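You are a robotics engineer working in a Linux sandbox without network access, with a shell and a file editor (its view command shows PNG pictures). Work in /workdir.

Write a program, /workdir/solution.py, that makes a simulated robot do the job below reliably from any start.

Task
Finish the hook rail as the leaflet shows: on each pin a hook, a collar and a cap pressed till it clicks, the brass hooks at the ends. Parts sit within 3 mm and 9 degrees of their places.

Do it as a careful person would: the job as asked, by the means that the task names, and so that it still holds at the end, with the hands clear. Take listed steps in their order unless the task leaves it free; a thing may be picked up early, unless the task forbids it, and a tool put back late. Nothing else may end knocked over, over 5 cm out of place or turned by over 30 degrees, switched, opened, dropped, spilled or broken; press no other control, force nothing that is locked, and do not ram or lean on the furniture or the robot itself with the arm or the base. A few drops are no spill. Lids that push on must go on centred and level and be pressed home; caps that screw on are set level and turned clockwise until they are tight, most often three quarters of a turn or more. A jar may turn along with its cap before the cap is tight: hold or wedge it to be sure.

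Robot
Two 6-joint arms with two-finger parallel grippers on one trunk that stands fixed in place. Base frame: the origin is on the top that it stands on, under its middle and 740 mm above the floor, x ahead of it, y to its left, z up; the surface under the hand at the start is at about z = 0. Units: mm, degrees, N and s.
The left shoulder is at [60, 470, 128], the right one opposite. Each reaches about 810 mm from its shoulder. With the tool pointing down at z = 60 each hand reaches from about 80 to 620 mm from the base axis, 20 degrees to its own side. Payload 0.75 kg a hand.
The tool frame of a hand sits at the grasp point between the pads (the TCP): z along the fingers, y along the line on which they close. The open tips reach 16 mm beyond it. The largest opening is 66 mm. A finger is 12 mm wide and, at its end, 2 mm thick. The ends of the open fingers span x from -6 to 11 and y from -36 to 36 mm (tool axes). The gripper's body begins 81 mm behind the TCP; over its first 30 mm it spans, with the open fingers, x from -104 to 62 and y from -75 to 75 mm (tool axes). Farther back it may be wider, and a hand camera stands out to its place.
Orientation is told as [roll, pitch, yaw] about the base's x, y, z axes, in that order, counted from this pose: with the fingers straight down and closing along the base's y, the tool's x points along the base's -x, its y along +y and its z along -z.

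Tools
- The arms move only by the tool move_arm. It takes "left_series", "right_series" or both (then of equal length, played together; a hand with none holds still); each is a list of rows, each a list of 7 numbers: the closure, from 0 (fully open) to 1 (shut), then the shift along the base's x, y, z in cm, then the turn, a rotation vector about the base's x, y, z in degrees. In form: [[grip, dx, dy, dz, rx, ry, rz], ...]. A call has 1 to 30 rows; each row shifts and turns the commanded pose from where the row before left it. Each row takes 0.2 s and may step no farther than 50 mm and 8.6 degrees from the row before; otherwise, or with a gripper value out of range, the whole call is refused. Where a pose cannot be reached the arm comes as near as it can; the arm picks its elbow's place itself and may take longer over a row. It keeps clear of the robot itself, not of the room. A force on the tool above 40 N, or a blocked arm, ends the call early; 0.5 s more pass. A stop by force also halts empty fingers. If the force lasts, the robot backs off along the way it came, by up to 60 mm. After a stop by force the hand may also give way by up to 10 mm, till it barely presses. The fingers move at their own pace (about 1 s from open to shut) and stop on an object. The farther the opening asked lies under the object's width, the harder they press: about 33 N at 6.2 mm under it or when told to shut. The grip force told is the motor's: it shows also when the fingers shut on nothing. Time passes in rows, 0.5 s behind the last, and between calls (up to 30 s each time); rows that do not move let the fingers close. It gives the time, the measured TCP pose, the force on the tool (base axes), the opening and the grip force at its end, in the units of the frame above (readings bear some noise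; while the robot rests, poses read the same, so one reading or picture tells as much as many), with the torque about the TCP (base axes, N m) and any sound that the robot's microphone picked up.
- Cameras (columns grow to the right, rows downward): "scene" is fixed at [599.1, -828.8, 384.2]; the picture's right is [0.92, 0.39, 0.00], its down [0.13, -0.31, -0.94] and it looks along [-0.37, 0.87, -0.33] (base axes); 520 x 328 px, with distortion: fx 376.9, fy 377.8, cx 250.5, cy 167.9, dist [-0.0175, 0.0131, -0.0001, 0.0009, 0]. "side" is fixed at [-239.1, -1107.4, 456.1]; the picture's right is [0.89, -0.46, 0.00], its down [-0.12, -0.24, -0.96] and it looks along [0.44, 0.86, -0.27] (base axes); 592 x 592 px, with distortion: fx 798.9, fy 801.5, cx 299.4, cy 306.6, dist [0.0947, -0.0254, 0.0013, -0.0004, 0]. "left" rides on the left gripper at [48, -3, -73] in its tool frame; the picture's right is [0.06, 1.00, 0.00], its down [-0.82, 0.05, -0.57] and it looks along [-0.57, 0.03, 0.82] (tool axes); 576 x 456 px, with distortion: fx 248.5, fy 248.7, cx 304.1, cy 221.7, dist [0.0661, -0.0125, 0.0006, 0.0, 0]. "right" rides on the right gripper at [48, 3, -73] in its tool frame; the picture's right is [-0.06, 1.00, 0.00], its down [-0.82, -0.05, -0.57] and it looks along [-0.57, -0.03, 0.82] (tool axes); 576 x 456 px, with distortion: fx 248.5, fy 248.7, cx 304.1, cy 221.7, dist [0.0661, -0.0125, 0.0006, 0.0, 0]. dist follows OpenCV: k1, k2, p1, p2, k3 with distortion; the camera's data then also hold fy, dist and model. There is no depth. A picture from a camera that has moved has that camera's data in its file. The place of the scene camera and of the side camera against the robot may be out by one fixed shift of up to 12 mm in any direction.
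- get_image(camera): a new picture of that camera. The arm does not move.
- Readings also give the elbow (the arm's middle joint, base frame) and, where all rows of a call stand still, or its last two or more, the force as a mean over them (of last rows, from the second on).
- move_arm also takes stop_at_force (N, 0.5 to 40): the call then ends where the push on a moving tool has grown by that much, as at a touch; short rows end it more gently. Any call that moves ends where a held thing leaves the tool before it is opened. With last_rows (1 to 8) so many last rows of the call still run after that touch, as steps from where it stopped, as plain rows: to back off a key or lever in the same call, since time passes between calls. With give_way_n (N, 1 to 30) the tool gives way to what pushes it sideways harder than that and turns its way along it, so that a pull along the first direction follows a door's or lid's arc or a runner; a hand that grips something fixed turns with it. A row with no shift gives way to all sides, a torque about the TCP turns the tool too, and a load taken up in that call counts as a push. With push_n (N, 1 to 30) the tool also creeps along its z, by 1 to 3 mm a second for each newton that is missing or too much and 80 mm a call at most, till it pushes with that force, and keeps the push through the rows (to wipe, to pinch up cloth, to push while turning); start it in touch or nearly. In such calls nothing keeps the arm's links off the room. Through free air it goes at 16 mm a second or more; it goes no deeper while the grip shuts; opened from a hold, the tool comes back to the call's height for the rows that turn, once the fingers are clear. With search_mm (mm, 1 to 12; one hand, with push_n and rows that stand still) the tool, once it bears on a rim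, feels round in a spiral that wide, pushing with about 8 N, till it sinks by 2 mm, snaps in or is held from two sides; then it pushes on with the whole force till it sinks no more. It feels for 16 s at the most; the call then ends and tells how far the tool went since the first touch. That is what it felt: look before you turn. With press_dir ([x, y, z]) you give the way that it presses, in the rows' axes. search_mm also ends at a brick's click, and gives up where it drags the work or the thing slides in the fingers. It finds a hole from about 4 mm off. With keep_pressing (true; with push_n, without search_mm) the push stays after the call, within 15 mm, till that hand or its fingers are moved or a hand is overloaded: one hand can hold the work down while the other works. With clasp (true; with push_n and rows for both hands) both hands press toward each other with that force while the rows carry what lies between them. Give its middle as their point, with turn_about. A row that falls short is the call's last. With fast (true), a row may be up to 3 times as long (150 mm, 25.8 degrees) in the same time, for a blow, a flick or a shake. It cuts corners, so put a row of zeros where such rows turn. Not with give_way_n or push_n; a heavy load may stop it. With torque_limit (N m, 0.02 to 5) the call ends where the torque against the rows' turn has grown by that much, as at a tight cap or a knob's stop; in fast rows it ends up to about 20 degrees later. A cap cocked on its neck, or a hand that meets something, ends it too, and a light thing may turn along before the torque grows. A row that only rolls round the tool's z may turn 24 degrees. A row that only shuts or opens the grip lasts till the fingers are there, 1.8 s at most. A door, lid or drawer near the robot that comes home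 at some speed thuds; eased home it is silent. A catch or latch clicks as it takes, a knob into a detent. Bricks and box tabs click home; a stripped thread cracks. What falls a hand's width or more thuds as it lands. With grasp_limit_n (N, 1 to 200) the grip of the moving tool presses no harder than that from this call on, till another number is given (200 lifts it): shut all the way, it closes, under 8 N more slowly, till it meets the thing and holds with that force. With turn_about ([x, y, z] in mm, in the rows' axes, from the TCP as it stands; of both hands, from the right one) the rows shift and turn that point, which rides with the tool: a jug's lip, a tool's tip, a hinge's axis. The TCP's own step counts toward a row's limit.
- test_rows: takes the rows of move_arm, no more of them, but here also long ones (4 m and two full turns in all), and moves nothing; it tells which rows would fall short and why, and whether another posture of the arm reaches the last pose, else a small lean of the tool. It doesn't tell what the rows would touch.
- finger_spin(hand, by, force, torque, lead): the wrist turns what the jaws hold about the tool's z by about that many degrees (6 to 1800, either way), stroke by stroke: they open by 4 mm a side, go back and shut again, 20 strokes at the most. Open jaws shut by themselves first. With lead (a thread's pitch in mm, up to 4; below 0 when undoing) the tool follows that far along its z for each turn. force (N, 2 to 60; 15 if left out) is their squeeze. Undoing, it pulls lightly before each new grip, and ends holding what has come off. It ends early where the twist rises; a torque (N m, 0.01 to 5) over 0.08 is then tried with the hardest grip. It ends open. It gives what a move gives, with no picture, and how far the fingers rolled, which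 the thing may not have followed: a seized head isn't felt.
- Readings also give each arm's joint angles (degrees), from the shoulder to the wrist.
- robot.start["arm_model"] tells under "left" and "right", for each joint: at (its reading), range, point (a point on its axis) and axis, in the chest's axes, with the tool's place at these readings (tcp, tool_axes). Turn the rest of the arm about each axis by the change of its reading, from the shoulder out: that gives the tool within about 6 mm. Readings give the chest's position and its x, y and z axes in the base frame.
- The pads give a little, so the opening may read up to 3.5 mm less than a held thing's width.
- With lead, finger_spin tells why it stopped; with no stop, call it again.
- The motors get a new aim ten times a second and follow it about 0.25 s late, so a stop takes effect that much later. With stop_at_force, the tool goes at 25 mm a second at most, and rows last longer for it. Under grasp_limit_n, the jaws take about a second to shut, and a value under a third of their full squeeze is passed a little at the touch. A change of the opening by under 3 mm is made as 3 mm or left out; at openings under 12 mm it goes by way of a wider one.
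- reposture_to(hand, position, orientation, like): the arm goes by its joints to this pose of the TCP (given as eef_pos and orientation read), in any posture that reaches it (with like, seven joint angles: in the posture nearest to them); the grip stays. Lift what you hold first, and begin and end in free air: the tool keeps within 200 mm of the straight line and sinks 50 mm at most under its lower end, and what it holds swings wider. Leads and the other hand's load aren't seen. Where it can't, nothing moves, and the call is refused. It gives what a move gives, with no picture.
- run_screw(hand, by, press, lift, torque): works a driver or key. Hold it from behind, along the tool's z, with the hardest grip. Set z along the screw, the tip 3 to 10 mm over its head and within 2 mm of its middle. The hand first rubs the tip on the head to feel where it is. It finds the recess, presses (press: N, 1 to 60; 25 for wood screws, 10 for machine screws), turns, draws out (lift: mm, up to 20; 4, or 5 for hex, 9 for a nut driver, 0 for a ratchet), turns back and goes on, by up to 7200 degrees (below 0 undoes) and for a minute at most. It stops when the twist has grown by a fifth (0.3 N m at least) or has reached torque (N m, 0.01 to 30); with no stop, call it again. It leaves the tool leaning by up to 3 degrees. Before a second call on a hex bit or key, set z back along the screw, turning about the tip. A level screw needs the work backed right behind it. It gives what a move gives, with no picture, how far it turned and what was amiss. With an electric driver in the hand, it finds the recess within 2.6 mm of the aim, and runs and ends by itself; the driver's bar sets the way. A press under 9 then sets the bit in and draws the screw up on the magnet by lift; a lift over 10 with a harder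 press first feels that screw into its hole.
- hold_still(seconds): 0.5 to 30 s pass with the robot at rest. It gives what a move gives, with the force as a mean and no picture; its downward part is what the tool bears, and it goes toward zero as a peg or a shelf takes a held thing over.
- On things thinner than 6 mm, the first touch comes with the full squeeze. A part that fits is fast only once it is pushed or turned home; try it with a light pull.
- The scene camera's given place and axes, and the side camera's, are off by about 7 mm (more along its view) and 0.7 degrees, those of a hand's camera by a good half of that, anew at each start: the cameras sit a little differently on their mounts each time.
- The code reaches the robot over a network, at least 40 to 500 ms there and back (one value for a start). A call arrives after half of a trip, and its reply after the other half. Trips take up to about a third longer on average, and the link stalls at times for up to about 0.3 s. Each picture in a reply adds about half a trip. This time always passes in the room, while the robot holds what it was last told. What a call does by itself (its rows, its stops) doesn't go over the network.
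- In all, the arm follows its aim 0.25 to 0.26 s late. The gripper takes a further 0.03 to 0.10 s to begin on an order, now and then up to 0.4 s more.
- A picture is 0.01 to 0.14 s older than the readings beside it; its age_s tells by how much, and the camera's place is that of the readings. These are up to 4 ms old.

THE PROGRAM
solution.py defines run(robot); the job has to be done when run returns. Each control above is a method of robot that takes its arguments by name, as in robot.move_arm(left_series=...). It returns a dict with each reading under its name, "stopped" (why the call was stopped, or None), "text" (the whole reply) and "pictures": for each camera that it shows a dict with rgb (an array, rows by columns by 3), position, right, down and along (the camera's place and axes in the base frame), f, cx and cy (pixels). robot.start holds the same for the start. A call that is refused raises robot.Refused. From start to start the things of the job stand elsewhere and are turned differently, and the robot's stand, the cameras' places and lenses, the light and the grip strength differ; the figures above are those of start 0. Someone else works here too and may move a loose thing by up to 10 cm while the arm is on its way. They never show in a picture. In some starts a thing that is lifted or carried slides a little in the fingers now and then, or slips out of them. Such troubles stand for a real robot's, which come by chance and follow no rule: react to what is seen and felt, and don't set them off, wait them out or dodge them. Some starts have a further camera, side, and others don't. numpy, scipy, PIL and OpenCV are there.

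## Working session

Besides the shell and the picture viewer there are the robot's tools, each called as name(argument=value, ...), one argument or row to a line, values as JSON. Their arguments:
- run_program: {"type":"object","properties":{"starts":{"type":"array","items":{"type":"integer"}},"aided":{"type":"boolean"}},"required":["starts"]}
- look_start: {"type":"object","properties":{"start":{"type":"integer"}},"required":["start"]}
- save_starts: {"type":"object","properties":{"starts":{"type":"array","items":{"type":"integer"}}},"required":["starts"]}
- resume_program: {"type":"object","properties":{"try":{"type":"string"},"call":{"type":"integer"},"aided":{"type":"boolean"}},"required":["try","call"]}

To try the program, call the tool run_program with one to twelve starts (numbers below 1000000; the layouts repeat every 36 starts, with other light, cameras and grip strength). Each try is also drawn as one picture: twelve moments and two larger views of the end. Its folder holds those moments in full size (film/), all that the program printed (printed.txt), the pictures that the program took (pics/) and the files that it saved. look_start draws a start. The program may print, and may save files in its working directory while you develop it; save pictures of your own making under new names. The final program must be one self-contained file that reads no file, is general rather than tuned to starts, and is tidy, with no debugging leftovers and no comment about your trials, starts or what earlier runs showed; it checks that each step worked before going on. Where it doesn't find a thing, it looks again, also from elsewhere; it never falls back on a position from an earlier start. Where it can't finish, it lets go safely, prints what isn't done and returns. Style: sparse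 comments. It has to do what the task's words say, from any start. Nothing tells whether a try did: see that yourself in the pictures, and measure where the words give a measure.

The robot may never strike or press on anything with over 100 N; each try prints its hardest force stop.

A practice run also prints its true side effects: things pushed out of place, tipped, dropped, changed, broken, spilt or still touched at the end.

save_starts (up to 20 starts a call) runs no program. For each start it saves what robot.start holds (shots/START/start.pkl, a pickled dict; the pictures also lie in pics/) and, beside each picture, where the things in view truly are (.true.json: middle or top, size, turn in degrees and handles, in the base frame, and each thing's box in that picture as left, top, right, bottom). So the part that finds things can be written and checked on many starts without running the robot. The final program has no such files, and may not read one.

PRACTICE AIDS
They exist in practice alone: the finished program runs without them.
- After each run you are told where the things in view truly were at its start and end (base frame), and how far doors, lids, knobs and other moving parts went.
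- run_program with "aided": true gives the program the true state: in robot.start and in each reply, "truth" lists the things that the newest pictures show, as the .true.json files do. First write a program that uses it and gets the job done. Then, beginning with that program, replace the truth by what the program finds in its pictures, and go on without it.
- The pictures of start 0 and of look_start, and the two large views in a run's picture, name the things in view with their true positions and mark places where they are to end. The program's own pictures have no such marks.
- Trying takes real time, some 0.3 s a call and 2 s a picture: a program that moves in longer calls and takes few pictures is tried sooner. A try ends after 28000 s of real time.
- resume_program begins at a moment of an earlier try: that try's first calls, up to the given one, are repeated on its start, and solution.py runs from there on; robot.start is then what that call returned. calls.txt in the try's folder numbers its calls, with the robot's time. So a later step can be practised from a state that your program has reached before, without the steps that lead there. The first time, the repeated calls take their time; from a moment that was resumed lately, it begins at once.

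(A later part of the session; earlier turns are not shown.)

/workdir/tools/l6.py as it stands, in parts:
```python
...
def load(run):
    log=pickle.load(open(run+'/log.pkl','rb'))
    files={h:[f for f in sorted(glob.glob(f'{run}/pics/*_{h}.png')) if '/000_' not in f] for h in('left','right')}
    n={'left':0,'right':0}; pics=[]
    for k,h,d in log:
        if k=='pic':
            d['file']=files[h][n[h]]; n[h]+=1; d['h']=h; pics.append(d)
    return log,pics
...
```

run_program(
  starts=[1034,1035,1036,1037,1039,1040,1041,1042,1043,1044,1045,1046],
)

```text
start 1034: the program ran to its end; ended at 1431 s after 588 calls; force stops 0; side effects: none; picture: runs/031_start1034/film.png
truly, at the start (base frame, mm): tall brass hook middle [309.0, 410.0, 47.0], turned -90.0 degrees; metal collar middle [450.0, -227.0, 23.0], turned 42.0 degrees; short steel hook middle [404.0, 446.0, 38.0], turned 21.0 degrees; metal collar middle [465.0, -260.0, 23.0], turned -90.0 degrees; short steel hook middle [575.0, 426.0, 6.0], turned 18.0 degrees; metal collar middle [479.0, -355.0, 23.0], turned -133.0 degrees; short steel hook middle [430.0, 285.0, 38.0], turned 133.0 degrees; metal collar middle [421.0, -190.0, 23.0], turned -118.0 degrees; tall brass hook middle [309.0, 340.0, 47.0], turned -90.0 degrees; metal collar middle [410.0, -290.0, 23.0], turned -90.0 degrees; cream dome cap middle [334.0, -244.0, 26.0], turned -174.0 degrees; cream dome cap middle [373.0, -263.0, 26.0], turned -152.0 degrees; cream dome cap middle [387.0, -349.0, 26.0], turned 135.0 degrees; cream dome cap middle [280.0, -216.0, 26.0], turned 159.0 degrees; cream dome cap middle [299.0, -329.0, 26.0], turned 161.0 degrees; pinned red rail middle [365.0, 60.0, 36.0], turned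 -90.0 degrees
truly, at the end (base frame, mm): tall brass hook middle [361.0, -102.0, 64.0], turned -89.0 degrees; metal collar middle [378.0, -21.0, 42.0], turned 54.0 degrees; short steel hook middle [362.0, 60.0, 55.0], turned -90.0 degrees; metal collar middle [378.0, 59.0, 42.0], turned 179.0 degrees; short steel hook middle [362.0, -21.0, 55.0], turned -90.0 degrees; metal collar middle [378.0, 220.0, 42.0], turned 148.0 degrees; short steel hook middle [362.0, 140.0, 55.0], turned -90.0 degrees; metal collar middle [378.0, -102.0, 42.0], turned -96.0 degrees; tall brass hook middle [362.0, 220.0, 64.0], turned -90.0 degrees; metal collar middle [378.0, 140.0, 42.0], turned 161.0 degrees; cream dome cap middle [378.0, -102.0, 55.0], turned -5.0 degrees; cream dome cap middle [378.0, 59.0, 55.0], turned 96.0 degrees; cream dome cap middle [378.0, 220.0, 55.0], turned 39.0 degrees; cream dome cap middle [378.0, 140.0, 55.0], turned 57.0 degrees; green cloth middle [342.0, -562.0, 19.0], its own corners [[440.0, -643.0, 1.0], [351.0, -503.0, 4.0], [385.0, -471.0, 18.0], [210.0, -664.0, 1.0]], 31% lying open; pinned red rail middle [365.0, 59.0, 36.0], turned -90.0 degrees
Setback with the steel hook for pin 2: the fingers did not close on the part
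The hook rail is finished.

start 1035: the program ran to its end; ended at 1225 s after 548 calls; force stops 0; side effects: none; picture: runs/031_start1035/film.png
truly, at the start (base frame, mm): tall brass hook middle [309.0, 410.0, 47.0], turned -90.0 degrees; metal collar middle [514.0, -200.0, 23.0], turned 128.0 degrees; short steel hook middle [385.0, 483.0, 38.0], turned 60.0 degrees; metal collar middle [434.0, -252.0, 23.0], turned 161.0 degrees; short steel hook middle [505.0, 350.0, 38.0], turned 101.0 degrees; metal collar middle [490.0, -371.0, 23.0], turned 84.0 degrees; short steel hook middle [450.0, 316.0, 38.0], turned -8.0 degrees; metal collar middle [407.0, -198.0, 23.0], turned -98.0 degrees; tall brass hook middle [309.0, 340.0, 47.0], turned -90.0 degrees; metal collar middle [400.0, -335.0, 23.0], turned 30.0 degrees; cream dome cap middle [362.0, -167.0, 26.0], turned 32.0 degrees; cream dome cap middle [332.0, -226.0, 26.0], turned -6.0 degrees; cream dome cap middle [375.0, -276.0, 26.0], turned -64.0 degrees; cream dome cap middle [216.0, -197.0, 26.0], turned 177.0 degrees; cream dome cap middle [297.0, -314.0, 26.0], turned 155.0 degrees; pinned red rail middle [365.0, 60.0, 36.0], turned -90.0 degrees
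truly, at the end (base frame, mm): tall brass hook middle [362.0, -101.0, 64.0], turned -91.0 degrees; short steel hook middle [362.0, -21.0, 55.0], turned -91.0 degrees; metal collar middle [378.0, 59.0, 42.0], turned 44.0 degrees; short steel hook middle [361.0, 60.0, 55.0], turned -90.0 degrees; metal collar middle [379.0, 221.0, 42.0], turned -24.0 degrees; short steel hook middle [361.0, 141.0, 55.0], turned -91.0 degrees; metal collar middle [378.0, -101.0, 42.0], turned -85.0 degrees; tall brass hook middle [363.0, 221.0, 64.0], turned -90.0 degrees; metal collar middle [378.0, 140.0, 42.0], turned -65.0 degrees; cream dome cap middle [377.0, -101.0, 55.0], turned 124.0 degrees; cream dome cap middle [378.0, -21.0, 55.0], turned -9.0 degrees; cream dome cap middle [378.0, 140.0, 55.0], turned -172.0 degrees; cream dome cap middle [378.0, 60.0, 55.0], turned 40.0 degrees; cream dome cap middle [378.0, 221.0, 55.0], turned 59.0 degrees; green cloth middle [342.0, -562.0, 19.0], its own corners [[440.0, -643.0, 1.0], [351.0, -503.0, 4.0], [385.0, -471.0, 18.0], [210.0, -664.0, 1.0]], 31% lying open; pinned red rail middle [365.0, 60.0, 36.0], turned -90.0 degrees
The hook rail is finished.

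start 1036: the program ran to its end; ended at 1212 s after 546 calls; force stops 0; side effects: none; picture: runs/031_start1036/film.png
truly, at the start (base frame, mm): tall brass hook middle [309.0, 310.0, 47.0], turned -90.0 degrees; metal collar middle [456.0, -283.0, 23.0], turned 66.0 degrees; short steel hook middle [406.0, 359.0, 38.0], turned 8.0 degrees; metal collar middle [523.0, -343.0, 5.0], turned -18.0 degrees; short steel hook middle [406.0, 252.0, 38.0], turned 109.0 degrees; metal collar middle [444.0, -434.0, 23.0], turned -177.0 degrees; short steel hook middle [444.0, 209.0, 38.0], turned -127.0 degrees; metal collar middle [381.0, -267.0, 23.0], turned 104.0 degrees; tall brass hook middle [309.0, 240.0, 47.0], turned -90.0 degrees; metal collar middle [385.0, -409.0, 23.0], turned -169.0 degrees; cream dome cap middle [300.0, -271.0, 26.0], turned 110.0 degrees; cream dome cap middle [318.0, -402.0, 26.0], turned 9.0 degrees; cream dome cap middle [356.0, -456.0, 26.0], turned 159.0 degrees; cream dome cap middle [281.0, -356.0, 26.0], turned 166.0 degrees; cream dome cap middle [280.0, -390.0, 26.0], turned -90.0 degrees; pinned red rail middle [365.0, -40.0, 36.0], turned -90.0 degrees
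truly, at the end (base frame, mm): tall brass hook middle [362.0, -201.0, 64.0], turned -90.0 degrees; metal collar middle [377.0, -120.0, 42.0], turned 69.0 degrees; short steel hook middle [361.0, -121.0, 55.0], turned -90.0 degrees; metal collar middle [377.0, -39.0, 42.0], turned 160.0 degrees; short steel hook middle [361.0, -40.0, 55.0], turned -89.0 degrees; metal collar middle [377.0, 122.0, 42.0], turned 90.0 degrees; short steel hook middle [361.0, 41.0, 55.0], turned -90.0 degrees; metal collar middle [377.0, -201.0, 42.0], turned -169.0 degrees; tall brass hook middle [361.0, 121.0, 64.0], turned -90.0 degrees; metal collar middle [377.0, 41.0, 42.0], turned 115.0 degrees; cream dome cap middle [378.0, -200.0, 55.0], turned -83.0 degrees; cream dome cap middle [377.0, 41.0, 55.0], turned -76.0 degrees; cream dome cap middle [377.0, 122.0, 55.0], turned 84.0 degrees; cream dome cap middle [377.0, -120.0, 55.0], turned -135.0 degrees; cream dome cap middle [377.0, -39.0, 55.0], turned -65.0 degrees; green cloth middle [343.0, -662.0, 19.0], its own corners [[441.0, -743.0, 1.0], [351.0, -603.0, 4.0], [385.0, -571.0, 18.0], [211.0, -764.0, 1.0]], 31% lying open
The hook rail is finished.

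start 1037: the program ran to its end; ended at 1229 s after 513 calls; force stops 0; side effects: none; picture: runs/031_start1037/film.png
truly, at the start (base frame, mm): tall brass hook middle [309.0, 310.0, 47.0], turned -90.0 degrees; metal collar middle [461.0, -268.0, 23.0], turned 22.0 degrees; short steel hook middle [495.0, 394.0, 38.0], turned -24.0 degrees; metal collar middle [497.0, -362.0, 23.0], turned -155.0 degrees; short steel hook middle [490.0, 302.0, 38.0], turned -12.0 degrees; metal collar middle [475.0, -402.0, 23.0], turned -118.0 degrees; short steel hook middle [423.0, 182.0, 38.0], turned -143.0 degrees; metal collar middle [417.0, -263.0, 23.0], turned 105.0 degrees; tall brass hook middle [309.0, 240.0, 47.0], turned -90.0 degrees; metal collar middle [404.0, -359.0, 23.0], turned -77.0 degrees; cream dome cap middle [331.0, -322.0, 26.0], turned -87.0 degrees; cream dome cap middle [335.0, -360.0, 26.0], turned -90.0 degrees; cream dome cap middle [326.0, -390.0, 26.0], turned -72.0 degrees; cream dome cap middle [263.0, -228.0, 26.0], turned -165.0 degrees; cream dome cap middle [288.0, -372.0, 26.0], turned 39.0 degrees; pinned red rail middle [365.0, -40.0, 36.0], turned -90.0 degrees
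truly, at the end (base frame, mm): tall brass hook middle [361.0, -202.0, 64.0], turned -90.0 degrees; metal collar middle [377.0, -121.0, 42.0], turned 48.0 degrees; short steel hook middle [363.0, -121.0, 55.0], turned -91.0 degrees; metal collar middle [377.0, 40.0, 42.0], turned 125.0 degrees; short steel hook middle [362.0, -41.0, 55.0], turned -89.0 degrees; metal collar middle [377.0, 120.0, 42.0], turned 145.0 degrees; short steel hook middle [361.0, 40.0, 55.0], turned -90.0 degrees; metal collar middle [377.0, -202.0, 42.0], turned 96.0 degrees; tall brass hook middle [362.0, 120.0, 64.0], turned -90.0 degrees; metal collar middle [378.0, -41.0, 42.0], turned -25.0 degrees; cream dome cap middle [377.0, -121.0, 55.0], turned -45.0 degrees; cream dome cap middle [377.0, -41.0, 55.0], turned -18.0 degrees; cream dome cap middle [377.0, 120.0, 55.0], turned -155.0 degrees; cream dome cap middle [377.0, -202.0, 55.0], turned -16.0 degrees; cream dome cap middle [377.0, 40.0, 55.0], turned -57.0 degrees; green cloth middle [343.0, -662.0, 19.0], its own corners [[441.0, -743.0, 1.0], [351.0, -603.0, 4.0], [385.0, -571.0, 18.0], [211.0, -764.0, 1.0]], 31% lying open
The hook rail is finished.

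start 1039: the program ran to its end; ended at 1415 s after 593 calls; force stops 0; side effects: none; picture: runs/031_start1039/film.png
truly, at the start (base frame, mm): tall brass hook middle [309.0, 410.0, 47.0], turned -90.0 degrees; metal collar middle [457.0, -229.0, 23.0], turned -21.0 degrees; short steel hook middle [393.0, 425.0, 38.0], turned 22.0 degrees; metal collar middle [478.0, -291.0, 23.0], turned 88.0 degrees; short steel hook middle [479.0, 390.0, 38.0], turned -85.0 degrees; metal collar middle [491.0, -337.0, 23.0], turned 150.0 degrees; short steel hook middle [463.0, 281.0, 38.0], turned 82.0 degrees; metal collar middle [383.0, -240.0, 23.0], turned -10.0 degrees; tall brass hook middle [309.0, 340.0, 47.0], turned -90.0 degrees; metal collar middle [434.0, -267.0, 23.0], turned -28.0 degrees; cream dome cap middle [316.0, -172.0, 26.0], turned 141.0 degrees; cream dome cap middle [317.0, -270.0, 26.0], turned 112.0 degrees; cream dome cap middle [304.0, -388.0, 8.0], turned 14.0 degrees; cream dome cap middle [219.0, -199.0, 26.0], turned -55.0 degrees; cream dome cap middle [280.0, -290.0, 26.0], turned -90.0 degrees; pinned red rail middle [365.0, 60.0, 36.0], turned -90.0 degrees
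truly, at the end (base frame, mm): tall brass hook middle [361.0, -101.0, 64.0], turned -91.0 degrees; metal collar middle [377.0, -21.0, 42.0], turned 67.0 degrees; short steel hook middle [363.0, 59.0, 55.0], turned -90.0 degrees; metal collar middle [379.0, 220.0, 42.0], turned 66.0 degrees; short steel hook middle [362.0, 141.0, 55.0], turned -90.0 degrees; metal collar middle [378.0, 140.0, 42.0], turned 46.0 degrees; short steel hook middle [361.0, -21.0, 55.0], turned -90.0 degrees; metal collar middle [377.0, -101.0, 42.0], turned 67.0 degrees; tall brass hook middle [363.0, 221.0, 64.0], turned -90.0 degrees; metal collar middle [378.0, 59.0, 42.0], turned -99.0 degrees; cream dome cap middle [377.0, -102.0, 55.0], turned -74.0 degrees; cream dome cap middle [378.0, 59.0, 55.0], turned 8.0 degrees; cream dome cap middle [379.0, 220.0, 55.0], turned -65.0 degrees; cream dome cap middle [377.0, -21.0, 55.0], turned -80.0 degrees; cream dome cap middle [378.0, 140.0, 55.0], turned 152.0 degrees; green cloth middle [342.0, -562.0, 19.0], its own corners [[440.0, -643.0, 1.0], [351.0, -503.0, 4.0], [385.0, -471.0, 18.0], [210.0, -664.0, 1.0]], 31% lying open
Setback with the steel hook for pin 4: there is no room to grasp it
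The hook rail is finished.

start 1040: the program ran to its end; ended at 1267 s after 577 calls; force stops 0; side effects: none; picture: runs/031_start1040/film.png
truly, at the start (base frame, mm): tall brass hook middle [309.0, 410.0, 47.0], turned -90.0 degrees; metal collar middle [482.0, -188.0, 23.0], turned -123.0 degrees; short steel hook middle [395.0, 410.0, 38.0], turned -83.0 degrees; metal collar middle [504.0, -262.0, 23.0], turned 125.0 degrees; short steel hook middle [500.0, 343.0, 38.0], turned 160.0 degrees; metal collar middle [523.0, -326.0, 7.0], turned -84.0 degrees; short steel hook middle [467.0, 294.0, 38.0], turned -70.0 degrees; metal collar middle [428.0, -288.0, 23.0], turned 71.0 degrees; tall brass hook middle [309.0, 340.0, 47.0], turned -90.0 degrees; metal collar middle [431.0, -340.0, 23.0], turned 48.0 degrees; cream dome cap middle [384.0, -167.0, 26.0], turned -72.0 degrees; cream dome cap middle [336.0, -293.0, 26.0], turned -87.0 degrees; cream dome cap middle [366.0, -363.0, 26.0], turned -106.0 degrees; cream dome cap middle [276.0, -271.0, 26.0], turned -26.0 degrees; cream dome cap middle [290.0, -318.0, 26.0], turned -147.0 degrees; pinned red rail middle [365.0, 60.0, 36.0], turned -90.0 degrees
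truly, at the end (base frame, mm): tall brass hook middle [362.0, -102.0, 64.0], turned -90.0 degrees; metal collar middle [378.0, -102.0, 42.0], turned -111.0 degrees; short steel hook middle [362.0, -21.0, 55.0], turned -90.0 degrees; metal collar middle [377.0, 60.0, 42.0], turned 34.0 degrees; short steel hook middle [362.0, 59.0, 55.0], turned -89.0 degrees; metal collar middle [377.0, 220.0, 42.0], turned 69.0 degrees; short steel hook middle [361.0, 140.0, 55.0], turned -90.0 degrees; metal collar middle [377.0, -21.0, 42.0], turned 90.0 degrees; tall brass hook middle [361.0, 221.0, 64.0], turned -90.0 degrees; metal collar middle [377.0, 140.0, 42.0], turned -55.0 degrees; cream dome cap middle [378.0, -102.0, 55.0], turned 19.0 degrees; cream dome cap middle [377.0, 59.0, 55.0], turned 160.0 degrees; cream dome cap middle [377.0, 220.0, 55.0], turned 162.0 degrees; cream dome cap middle [378.0, -21.0, 55.0], turned -25.0 degrees; cream dome cap middle [377.0, 140.0, 55.0], turned 103.0 degrees; green cloth middle [343.0, -562.0, 19.0], its own corners [[441.0, -643.0, 1.0], [351.0, -503.0, 4.0], [385.0, -471.0, 18.0], [211.0, -664.0, 1.0]], 31% lying open
The hook rail is finished.

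start 1041: the program ran to its end; ended at 1124 s after 535 calls; force stops 0; side effects: none; picture: runs/031_start1041/film.png
truly, at the start (base frame, mm): tall brass hook middle [309.0, 310.0, 47.0], turned -90.0 degrees; metal collar middle [498.0, -279.0, 23.0], turned -74.0 degrees; short steel hook middle [400.0, 375.0, 38.0], turned -89.0 degrees; metal collar middle [520.0, -360.0, 7.0], turned -96.0 degrees; short steel hook middle [442.0, 313.0, 38.0], turned -61.0 degrees; metal collar middle [455.0, -390.0, 23.0], turned -81.0 degrees; short steel hook middle [498.0, 255.0, 38.0], turned -92.0 degrees; metal collar middle [407.0, -270.0, 23.0], turned 132.0 degrees; tall brass hook middle [309.0, 240.0, 47.0], turned -90.0 degrees; metal collar middle [422.0, -414.0, 23.0], turned -159.0 degrees; cream dome cap middle [347.0, -272.0, 26.0], turned -164.0 degrees; cream dome cap middle [321.0, -356.0, 26.0], turned 178.0 degrees; cream dome cap middle [307.0, -424.0, 26.0], turned -12.0 degrees; cream dome cap middle [290.0, -373.0, 26.0], turned -48.0 degrees; cream dome cap middle [265.0, -474.0, 26.0], turned -119.0 degrees; pinned red rail middle [365.0, -40.0, 36.0], turned -90.0 degrees
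truly, at the end (base frame, mm): tall brass hook middle [361.0, -200.0, 64.0], turned -90.0 degrees; metal collar middle [377.0, -120.0, 42.0], turned -55.0 degrees; short steel hook middle [361.0, -119.0, 55.0], turned -90.0 degrees; metal collar middle [378.0, -39.0, 42.0], turned 66.0 degrees; short steel hook middle [361.0, -39.0, 55.0], turned -90.0 degrees; metal collar middle [378.0, 41.0, 42.0], turned -170.0 degrees; short steel hook middle [361.0, 42.0, 55.0], turned -90.0 degrees; metal collar middle [378.0, -200.0, 42.0], turned 139.0 degrees; tall brass hook middle [362.0, 121.0, 64.0], turned -89.0 degrees; metal collar middle [378.0, 122.0, 42.0], turned 120.0 degrees; cream dome cap middle [377.0, -200.0, 55.0], turned -41.0 degrees; cream dome cap middle [378.0, -120.0, 55.0], turned -169.0 degrees; cream dome cap middle [378.0, 41.0, 55.0], turned -90.0 degrees; cream dome cap middle [378.0, -39.0, 55.0], turned -37.0 degrees; cream dome cap middle [378.0, 122.0, 55.0], turned 173.0 degrees; green cloth middle [343.0, -662.0, 19.0], its own corners [[441.0, -743.0, 1.0], [351.0, -603.0, 4.0], [385.0, -571.0, 18.0], [211.0, -764.0, 1.0]], 31% lying open
The hook rail is finished.

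start 1042: the program ran to its end; ended at 1462 s after 629 calls; force stops 0; side effects: none; picture: runs/031_start1042/film.png
truly, at the start (base frame, mm): tall brass hook middle [309.0, 410.0, 47.0], turned -90.0 degrees; metal collar middle [450.0, -182.0, 23.0], turned 88.0 degrees; short steel hook middle [483.0, 453.0, 38.0], turned 146.0 degrees; metal collar middle [465.0, -260.0, 23.0], turned -90.0 degrees; short steel hook middle [392.0, 362.0, 38.0], turned -137.0 degrees; metal collar middle [478.0, -297.0, 23.0], turned -60.0 degrees; short steel hook middle [480.0, 308.0, 38.0], turned 78.0 degrees; metal collar middle [398.0, -209.0, 23.0], turned 50.0 degrees; tall brass hook middle [309.0, 340.0, 47.0], turned -90.0 degrees; metal collar middle [401.0, -312.0, 23.0], turned -117.0 degrees; cream dome cap middle [350.0, -226.0, 26.0], turned -145.0 degrees; cream dome cap middle [366.0, -274.0, 26.0], turned -165.0 degrees; cream dome cap middle [309.0, -296.0, 26.0], turned 46.0 degrees; cream dome cap middle [213.0, -180.0, 26.0], turned -168.0 degrees; cream dome cap middle [277.0, -347.0, 26.0], turned -1.0 degrees; pinned red rail middle [365.0, 60.0, 36.0], turned -90.0 degrees
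truly, at the end (base frame, mm): tall brass hook middle [362.0, -100.0, 64.0], turned -90.0 degrees; metal collar middle [377.0, -100.0, 42.0], turned 83.0 degrees; short steel hook middle [361.0, -19.0, 55.0], turned -90.0 degrees; metal collar middle [377.0, 61.0, 42.0], turned 173.0 degrees; short steel hook middle [361.0, 61.0, 55.0], turned -90.0 degrees; metal collar middle [377.0, 141.0, 42.0], turned -168.0 degrees; short steel hook middle [361.0, 141.0, 55.0], turned -90.0 degrees; metal collar middle [377.0, -20.0, 42.0], turned 68.0 degrees; tall brass hook middle [362.0, 221.0, 64.0], turned -90.0 degrees; metal collar middle [377.0, 222.0, 42.0], turned 157.0 degrees; cream dome cap middle [377.0, -100.0, 55.0], turned 22.0 degrees; cream dome cap middle [377.0, 61.0, 55.0], turned 95.0 degrees; cream dome cap middle [377.0, 141.0, 55.0], turned -54.0 degrees; cream dome cap middle [377.0, -20.0, 55.0], turned 178.0 degrees; cream dome cap middle [377.0, 222.0, 55.0], turned -118.0 degrees; green cloth middle [343.0, -562.0, 19.0], its own corners [[441.0, -643.0, 1.0], [351.0, -503.0, 4.0], [385.0, -471.0, 18.0], [211.0, -664.0, 1.0]], 31% lying open
Setback with the collar for pin 3: the arm did not get to its place
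The hook rail is finished.

start 1043: the program ran to its end; ended at 1725 s after 644 calls; force stops 0; side effects: none; picture: runs/031_start1043/film.png
truly, at the start (base frame, mm): tall brass hook middle [309.0, 410.0, 47.0], turned -90.0 degrees; metal collar middle [504.0, -218.0, 23.0], turned 35.0 degrees; short steel hook middle [383.0, 526.0, 6.0], turned -53.0 degrees; metal collar middle [508.0, -272.0, 23.0], turned 99.0 degrees; short steel hook middle [508.0, 356.0, 38.0], turned -9.0 degrees; metal collar middle [521.0, -349.0, 7.0], turned 81.0 degrees; short steel hook middle [420.0, 328.0, 38.0], turned 141.0 degrees; metal collar middle [436.0, -247.0, 23.0], turned 6.0 degrees; tall brass hook middle [309.0, 340.0, 47.0], turned -90.0 degrees; metal collar middle [448.0, -359.0, 23.0], turned 176.0 degrees; cream dome cap middle [379.0, -233.0, 26.0], turned 74.0 degrees; cream dome cap middle [388.0, -278.0, 26.0], turned 89.0 degrees; cream dome cap middle [416.0, -307.0, 26.0], turned -12.0 degrees; cream dome cap middle [264.0, -199.0, 26.0], turned -60.0 degrees; cream dome cap middle [288.0, -367.0, 26.0], turned 32.0 degrees; pinned red rail middle [365.0, 60.0, 36.0], turned -90.0 degrees
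truly, at the end (base frame, mm): tall brass hook middle [363.0, -101.0, 64.0], turned -90.0 degrees; short steel hook middle [363.0, -21.0, 55.0], turned -89.0 degrees; metal collar middle [378.0, 60.0, 42.0], turned 9.0 degrees; short steel hook middle [362.0, 60.0, 55.0], turned -89.0 degrees; metal collar middle [377.0, 221.0, 42.0], turned -114.0 degrees; short steel hook middle [361.0, 140.0, 55.0], turned -90.0 degrees; metal collar middle [379.0, -101.0, 42.0], turned 21.0 degrees; tall brass hook middle [361.0, 220.0, 64.0], turned -89.0 degrees; metal collar middle [378.0, 140.0, 42.0], turned 70.0 degrees; cream dome cap middle [379.0, -101.0, 55.0], turned -117.0 degrees; cream dome cap middle [378.0, 60.0, 55.0], turned -5.0 degrees; cream dome cap middle [377.0, 141.0, 55.0], turned -104.0 degrees; cream dome cap middle [378.0, -20.0, 55.0], turned -59.0 degrees; cream dome cap middle [377.0, 221.0, 55.0], turned -62.0 degrees; green cloth middle [344.0, -566.0, 18.0], its own corners [[431.0, -666.0, 1.0], [355.0, -499.0, 2.0], [384.0, -471.0, 18.0], [208.0, -657.0, 1.0]], 32% lying open; pinned red rail middle [365.0, 60.0, 36.0], turned -90.0 degrees
The hook rail is finished.

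start 1044: the program ran to its end; ended at 1193 s after 546 calls; force stops 0; side effects: none; picture: runs/031_start1044/film.png
truly, at the start (base frame, mm): tall brass hook middle [309.0, 360.0, 47.0], turned -90.0 degrees; metal collar middle [509.0, -216.0, 23.0], turned 174.0 degrees; short steel hook middle [421.0, 445.0, 38.0], turned -147.0 degrees; metal collar middle [509.0, -302.0, 23.0], turned -18.0 degrees; short steel hook middle [385.0, 345.0, 38.0], turned 57.0 degrees; metal collar middle [429.0, -406.0, 23.0], turned -114.0 degrees; short steel hook middle [424.0, 284.0, 38.0], turned 150.0 degrees; metal collar middle [390.0, -244.0, 23.0], turned -166.0 degrees; tall brass hook middle [309.0, 290.0, 47.0], turned -90.0 degrees; metal collar middle [410.0, -340.0, 23.0], turned -90.0 degrees; cream dome cap middle [308.0, -174.0, 26.0], turned 98.0 degrees; cream dome cap middle [331.0, -280.0, 26.0], turned -81.0 degrees; cream dome cap middle [361.0, -398.0, 26.0], turned -16.0 degrees; cream dome cap middle [275.0, -259.0, 26.0], turned 14.0 degrees; cream dome cap middle [290.0, -397.0, 26.0], turned 171.0 degrees; pinned red rail middle [365.0, 10.0, 36.0], turned -90.0 degrees
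truly, at the end (base frame, mm): tall brass hook middle [361.0, 171.0, 64.0], turned -89.0 degrees; metal collar middle [378.0, -71.0, 42.0], turned 173.0 degrees; short steel hook middle [363.0, -70.0, 55.0], turned -91.0 degrees; metal collar middle [377.0, 10.0, 42.0], turned -101.0 degrees; short steel hook middle [361.0, 10.0, 55.0], turned -90.0 degrees; metal collar middle [377.0, 171.0, 42.0], turned 167.0 degrees; short steel hook middle [362.0, 90.0, 55.0], turned -90.0 degrees; metal collar middle [378.0, -151.0, 42.0], turned -154.0 degrees; tall brass hook middle [362.0, -152.0, 64.0], turned -90.0 degrees; metal collar middle [377.0, 90.0, 42.0], turned -176.0 degrees; cream dome cap middle [378.0, -151.0, 55.0], turned -108.0 degrees; cream dome cap middle [378.0, 10.0, 55.0], turned 172.0 degrees; cream dome cap middle [377.0, 90.0, 55.0], turned -97.0 degrees; cream dome cap middle [378.0, -71.0, 55.0], turned 14.0 degrees; cream dome cap middle [377.0, 171.0, 55.0], turned 70.0 degrees; green cloth middle [343.0, -612.0, 19.0], its own corners [[441.0, -693.0, 1.0], [351.0, -553.0, 4.0], [385.0, -521.0, 18.0], [211.0, -714.0, 1.0]], 31% lying open
The hook rail is finished.

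start 1045: the program ran to its end; ended at 1292 s after 589 calls; force stops 0; side effects: none; picture: runs/031_start1045/film.png
truly, at the start (base frame, mm): tall brass hook middle [309.0, 410.0, 47.0], turned -90.0 degrees; metal collar middle [465.0, -200.0, 23.0], turned -90.0 degrees; short steel hook middle [379.0, 417.0, 38.0], turned 131.0 degrees; metal collar middle [509.0, -255.0, 23.0], turned -42.0 degrees; short steel hook middle [447.0, 400.0, 38.0], turned -99.0 degrees; metal collar middle [466.0, -376.0, 23.0], turned 13.0 degrees; short steel hook middle [425.0, 334.0, 38.0], turned -99.0 degrees; metal collar middle [427.0, -237.0, 23.0], turned -69.0 degrees; tall brass hook middle [309.0, 340.0, 47.0], turned -90.0 degrees; metal collar middle [405.0, -331.0, 23.0], turned 92.0 degrees; cream dome cap middle [371.0, -187.0, 26.0], turned -78.0 degrees; cream dome cap middle [335.0, -260.0, 26.0], turned -90.0 degrees; cream dome cap middle [365.0, -322.0, 26.0], turned 146.0 degrees; cream dome cap middle [255.0, -164.0, 26.0], turned -126.0 degrees; cream dome cap middle [280.0, -290.0, 26.0], turned -90.0 degrees; pinned red rail middle [365.0, 60.0, 36.0], turned -90.0 degrees
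truly, at the end (base frame, mm): tall brass hook middle [361.0, -101.0, 64.0], turned -89.0 degrees; metal collar middle [378.0, -100.0, 42.0], turned -69.0 degrees; short steel hook middle [362.0, -19.0, 55.0], turned -90.0 degrees; metal collar middle [378.0, 61.0, 42.0], turned -114.0 degrees; short steel hook middle [362.0, 61.0, 55.0], turned -91.0 degrees; metal collar middle [378.0, 222.0, 42.0], turned -69.0 degrees; short steel hook middle [363.0, 142.0, 55.0], turned -90.0 degrees; metal collar middle [378.0, -20.0, 42.0], turned -43.0 degrees; tall brass hook middle [362.0, 222.0, 64.0], turned -90.0 degrees; metal collar middle [378.0, 141.0, 42.0], turned 2.0 degrees; cream dome cap middle [378.0, -100.0, 55.0], turned 87.0 degrees; cream dome cap middle [378.0, 61.0, 55.0], turned 162.0 degrees; cream dome cap middle [378.0, 222.0, 55.0], turned 43.0 degrees; cream dome cap middle [378.0, -20.0, 55.0], turned -28.0 degrees; cream dome cap middle [378.0, 141.0, 55.0], turned 147.0 degrees; green cloth middle [343.0, -562.0, 19.0], its own corners [[441.0, -643.0, 1.0], [351.0, -503.0, 4.0], [385.0, -471.0, 18.0], [211.0, -664.0, 1.0]], 31% lying open
The hook rail is finished.

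start 1046: the program ran to its end; ended at 1298 s after 527 calls; force stops 0; side effects: none; picture: runs/031_start1046/film.png
truly, at the start (base frame, mm): tall brass hook middle [309.0, 410.0, 47.0], turned -90.0 degrees; metal collar middle [454.0, -221.0, 23.0], turned -63.0 degrees; short steel hook middle [403.0, 541.0, 6.0], turned 140.0 degrees; metal collar middle [505.0, -278.0, 23.0], turned 28.0 degrees; short steel hook middle [387.0, 371.0, 38.0], turned -1.0 degrees; metal collar middle [465.0, -320.0, 23.0], turned -90.0 degrees; short steel hook middle [483.0, 310.0, 38.0], turned 30.0 degrees; metal collar middle [399.0, -242.0, 23.0], turned -44.0 degrees; tall brass hook middle [309.0, 340.0, 47.0], turned -90.0 degrees; metal collar middle [410.0, -322.0, 23.0], turned 119.0 degrees; cream dome cap middle [365.0, -223.0, 26.0], turned 16.0 degrees; cream dome cap middle [312.0, -244.0, 26.0], turned -28.0 degrees; cream dome cap middle [311.0, -332.0, 26.0], turned -57.0 degrees; cream dome cap middle [231.0, -173.0, 26.0], turned 68.0 degrees; cream dome cap middle [280.0, -290.0, 26.0], turned -90.0 degrees; pinned red rail middle [365.0, 60.0, 36.0], turned -90.0 degrees
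truly, at the end (base frame, mm): tall brass hook middle [363.0, -102.0, 64.0], turned -91.0 degrees; short steel hook middle [362.0, -22.0, 55.0], turned -90.0 degrees; short steel hook middle [363.0, 60.0, 55.0], turned -89.0 degrees; metal collar middle [378.0, 220.0, 42.0], turned 158.0 degrees; short steel hook middle [361.0, 140.0, 55.0], turned -90.0 degrees; metal collar middle [379.0, -102.0, 42.0], turned -23.0 degrees; tall brass hook middle [362.0, 221.0, 64.0], turned -90.0 degrees; metal collar middle [378.0, 140.0, 42.0], turned 21.0 degrees; cream dome cap middle [379.0, -102.0, 55.0], turned 176.0 degrees; cream dome cap middle [378.0, 59.0, 55.0], turned -140.0 degrees; cream dome cap middle [377.0, 220.0, 55.0], turned -156.0 degrees; cream dome cap middle [379.0, -21.0, 55.0], turned 61.0 degrees; cream dome cap middle [378.0, 140.0, 55.0], turned 149.0 degrees; green cloth middle [342.0, -562.0, 19.0], its own corners [[440.0, -643.0, 1.0], [351.0, -503.0, 4.0], [385.0, -471.0, 18.0], [210.0, -664.0, 1.0]], 31% lying open; pinned red rail middle [365.0, 59.0, 36.0], turned -90.0 degrees; rail work board middle [355.0, 60.0, 15.0], turned -90.0 degrees
The hook rail is finished.
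```

```bash
cd /workdir && for s in 1034 1035 1043 1046; do echo == $s; ls runs/031_start$s runs/031_start$s/film; ls runs/031_start$s/pics | grep png | wc -l; ls runs/031_start$s/pics | grep png | tail -8; done; sed -n 1840,1920p solution.py
```

```text
== 1034
runs/031_start1034:
calls.txt
film
film.png
pics
printed.txt
solution.py

runs/031_start1034/film:
00_0s.png
01_43s.png
02_97s.png
03_145s.png
04_219s.png
05_314s.png
06_498s.png
07_690s.png
08_897s.png
09_1049s.png
10_1229s.png
11_1431s.png
122
598_left.png
602_right.png
604_right.png
612_right.png
621_left.png
623_left.png
630_left.png
643_left.png
== 1035
runs/031_start1035:
calls.txt
film
film.png
pics
printed.txt
solution.py

runs/031_start1035/film:
00_0s.png
01_43s.png
02_90s.png
03_140s.png
04_197s.png
05_294s.png
06_377s.png
07_528s.png
08_728s.png
09_903s.png
10_1064s.png
11_1225s.png
112
557_left.png
561_right.png
563_right.png
569_right.png
578_left.png
581_left.png
589_left.png
601_left.png
== 1043
runs/031_start1043:
calls.txt
film
film.png
pics
printed.txt
solution.py

runs/031_start1043/film:
00_0s.png
01_45s.png
02_113s.png
03_163s.png
04_273s.png
05_381s.png
06_610s.png
07_849s.png
08_1058s.png
09_1244s.png
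10_1536s.png
11_1725s.png
152
660_left.png
664_right.png
666_right.png
673_right.png
681_left.png
683_left.png
692_left.png
703_left.png
== 1046
runs/031_start1046:
calls.txt
film
film.png
pics
printed.txt
solution.py

runs/031_start1046/film:
00_0s.png
01_46s.png
02_88s.png
03_138s.png
04_201s.png
05_277s.png
06_449s.png
07_620s.png
08_808s.png
09_947s.png
10_1113s.png
11_1298s.png
112
542_left.png
546_right.png
548_right.png
554_right.png
563_left.png
565_left.png
572_left.png
582_left.png
            arm.go(goal.shifted(20 * UP), step=8.0, free=False)
        return arm.clicked

    def confirm(self, pin):
        """Looks, from up to two places, whether the top part of a pin is there."""
        shape = self.fitted[pin][-1]
        for again in (False, True):
            if again:
                self.arm.closure = 0.0
                with suppress(Trouble):
                    self.travel(self.on_pin(pin, 85) @ Pose([-25, 0, 0], CAP.hold.R))
            view = self.arm.look()
            needed = max(0.4, self.showing(view, COLLAR, pin)[1]) if shape is CAP else 0.55
            if self.showing(view, shape, pin)[1] > needed:
                self.sight(view)
                return True
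        return False

    def recover(self):
        arm, load = self.arm, self.load
        place = arm.pose.p
        lost = load and arm.gap < max(load.width - 4.5, 0.3)
        if lost:
            self.load = None
        elif not load and arm.closure > 0.9:
            arm.grip(30.0)
        up = leaned(arm, arm.pose.shifted(min(max(110 - place[2], 0), 45) * UP))
        arm.go(up or arm.pose, step=10.0, free=False)
        if lost:
            self.search(load.shape, place)

    def fit(self, shape, pin):
        """Brings a part onto a pin; tells whether it is home."""
        troubled = False
        for _ in range(16):
            try:
                if troubled:
                    troubled = False
                    self.recover()
                if not self.load:
                    self.fetch(shape, pin)
                if self.load.shape is shape and self.can_mount(pin):
                    return self.mount(pin)
                self.put_down(self.servers(shape, pin)[0])
            except Trouble as trouble:
                print(f"Setback with the {shape.name} for pin {pin + 1}: {trouble}")
                troubled = True
        return False

    def work(self):
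        self.calibrate()
        self.survey(self.stations((230, 430)))
        self.survey(self.stations((-230, -430)))
        for shape, pin in self.STEPS:
            ready = len(self.fitted[pin]) == {COLLAR: 1, CAP: 2}.get(shape, 0)
            with suppress(Missing):
                if ready and self.fit(shape, pin):
                    self.undone.remove((shape, pin))

    def withdraw(self):
        """Sets down what is still held and takes the hands clear."""
        for _ in range(3 if self.arm else 0):
            with suppress(Trouble):
                if self.load:
                    self.recover()
                if self.load:
                    self.put_down(self.arm)
                return self.travel(self.home(self.arm))


def run(robot):
    job = Job(robot)
    try:
        job.work()
    except (Trouble, ValueError) as trouble:
        print("Stopped:", trouble)
    job.withdraw()
    for shape, pin in job.undone:
        print(f"Not done: {shape.name} on pin {pin + 1}")
    if not job.undone:
        print("The hook rail is finished.")
```

View /workdir/runs/031_start1046/film.png

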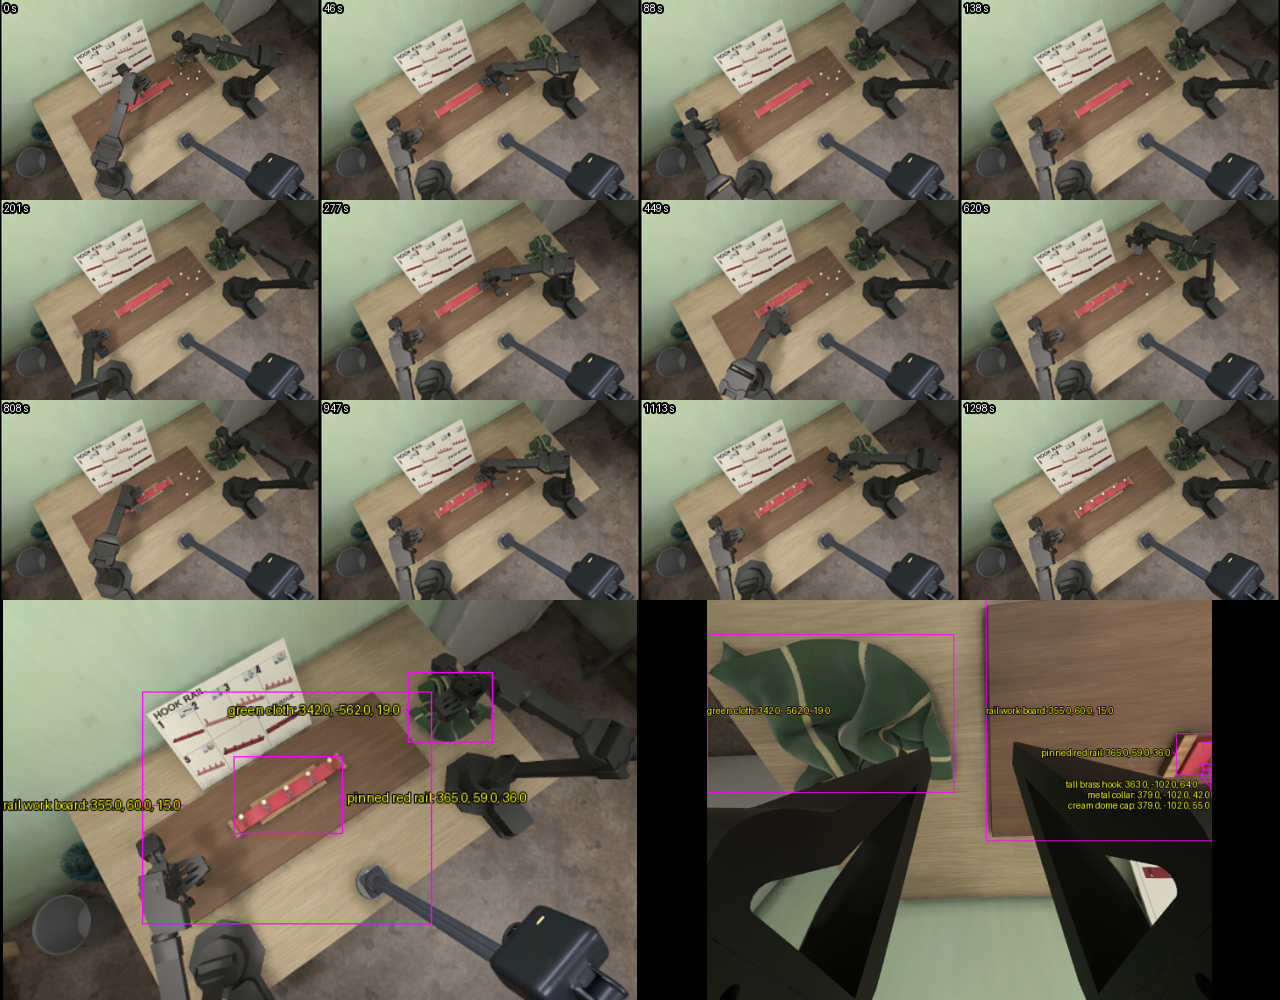

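```bash
cd /workdir && cat > /tmp/pins.py <<'E'
import json,glob,sys,numpy as np,cv2
def proj(c,p):
    d=np.array(p)-np.array(c['position']); z=d@np.array(c['along'])
    return c['cx']+c['f']*(d@np.array(c['right']))/z, c['cy']+c['f']*(d@np.array(c['down']))/z, z
rows=[]
for s,y in [(1034,-21),(1035,-21),(1043,-21),(1046,-21),(1046,60)]:
    fs=sorted(glob.glob(f'runs/031_start{s}/pics/*_left.png')+glob.glob(f'runs/031_start{s}/pics/*_right.png'))
    t=[]
    for f in fs[::-1]:
        c=json.load(open(f[:-4]+'.json'))
        u,v,z=proj(c,[378,y,48])
        if 0<z<210 and 45<u<531 and 45<v<330:
            im=cv2.imread(f); r=int(np.clip(250*42/z,40,110))
            im=cv2.copyMakeBorder(im,r,r,r,r,cv2.BORDER_CONSTANT)
            cr=cv2.resize(im[int(v):int(v)+2*r,int(u):int(u)+2*r],(250,250),interpolation=cv2.INTER_CUBIC)
            cv2.putText(cr,f'{s} y{y} {f.split("/")[-1][:-4]}',(3,14),0,0.45,(0,255,255),1)
            t.append(cr)
        if len(t)==5: break
    t=t[::-1]
    while len(t)<5: t.append(np.zeros((250,250,3),np.uint8))
    rows.append(np.hstack(t))
cv2.imwrite('/tmp/pins031.png',np.vstack(rows))
E
python /tmp/pins.py; for s in 1034 1035 1043 1046; do grep -ci click runs/031_start$s/calls.txt; done; sed -n 1769,1842p solution.py
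```

```text
0
0
0
0
        """Puts the load on a pin and lets go; tells whether it is home."""
        arm, load, shape = self.arm, self.load, self.load.shape
        self.travel(self.mounting(pin, 32 if isinstance(shape, Hook) else 58))
        view = arm.look()
        if not (self.weigh(view) and self.can_mount(pin)):
            load.failures += 3
            raise Trouble("the part has slid in the fingers")
        self.sight(view, pin if isinstance(shape, Hook) else None)
        load.failures += 1
        arm.heard = ""
        try:
            self.thread(pin)
            if shape is CAP:
                self.click(load.held.p)
        except Trouble:
            if not (shape is CAP and arm.clicked):
                raise
        clicked = shape is CAP and arm.clicked
        self.let_go()
        self.fitted[pin].append(shape)
        with suppress(Trouble):
            arm.go(arm.pose.shifted(30 * UP), step=8.0)
        if not self.confirm(pin) and not clicked:
            self.fitted[pin].pop()
            self.search(shape, self.on_pin(pin, 0).p)
            raise Trouble("the part is not on its pin")
        return shape is not CAP or clicked or any(self.push_home(pin) for _ in range(3))

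    def thread(self, pin):
        """Brings the load's hole over the pin and feels it down to its seat."""
        arm, shape, point = self.arm, self.load.shape, self.load.held.p
        foot, over = self.on_pin(pin, 0).p, self.mounting(pin, 23.5)
        arm.go(over.shifted(6 * UP), step=10.0)
        arm.ease(over, point)
        miss = arm.trim(over, point, 0.6, 1.5)
        if np.hypot(*miss[:2]) > 1.8 or miss[2] > 4:
            raise Trouble("the hand did not settle over the pin")
        self.calibration.loosen_rail(1.2, 0.008)
        entered = arm.feel_down(foot, point, 17.0, 18.8, (0.8, 1.4, 2.0, 2.6))
        off = (arm.pose(point) - foot) * [1, 1, 0]
        if not entered or np.linalg.norm(off) > 3.5:
            raise Trouble("the part did not go onto its pin")
        rest = shape.seat + (shape is CAP)
        arm.go(self.mounting(pin, rest).shifted(off), step=4.0, free=False)
        seated = arm.feel_down(foot + off, point, rest - 3, rest + 2.4, (0.6, 1.2))
        if not seated or np.linalg.norm((arm.pose(point) - foot)[:2]) > 4.2:
            raise Trouble("the part did not go down its pin")

    def click(self, point):
        """Presses ever harder till the cap clicks, or the fingers slide on it."""
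        arm = self.arm
        q, start = arm.q, arm.pose(point)[2]
        for force in (9, 13, 17, 21, 25, 30, 35):
            if arm.clicked or arm.pose(point)[2] < start - 4.5:
                break
            arm.press(q, point, force)

    def push_home(self, pin):
        """Presses a cap that stands on its pin with the shut fingertips; tells whether it clicked."""
        arm, point = self.arm, np.array([3.25, 0, 16])
        top = self.on_pin(pin, CAP.seat + CAP.crown + 1)
        goal = top @ Pose(point, CAP.hold.R).inv()
        with suppress(Trouble):
            arm.go(goal.shifted(14 * UP), step=8.0)
            arm.grip(0.0)
            arm.go(goal.shifted(5 * UP), step=4.0)
            arm.trim(goal.shifted(3 * UP), point, 0.6)
            arm.feel_down(top.p, point, -2.5, 0.0, ())
            self.click(point)
            arm.relax()
        with suppress(Trouble):
            arm.go(goal.shifted(20 * UP), step=8.0, free=False)
        return arm.clicked
```

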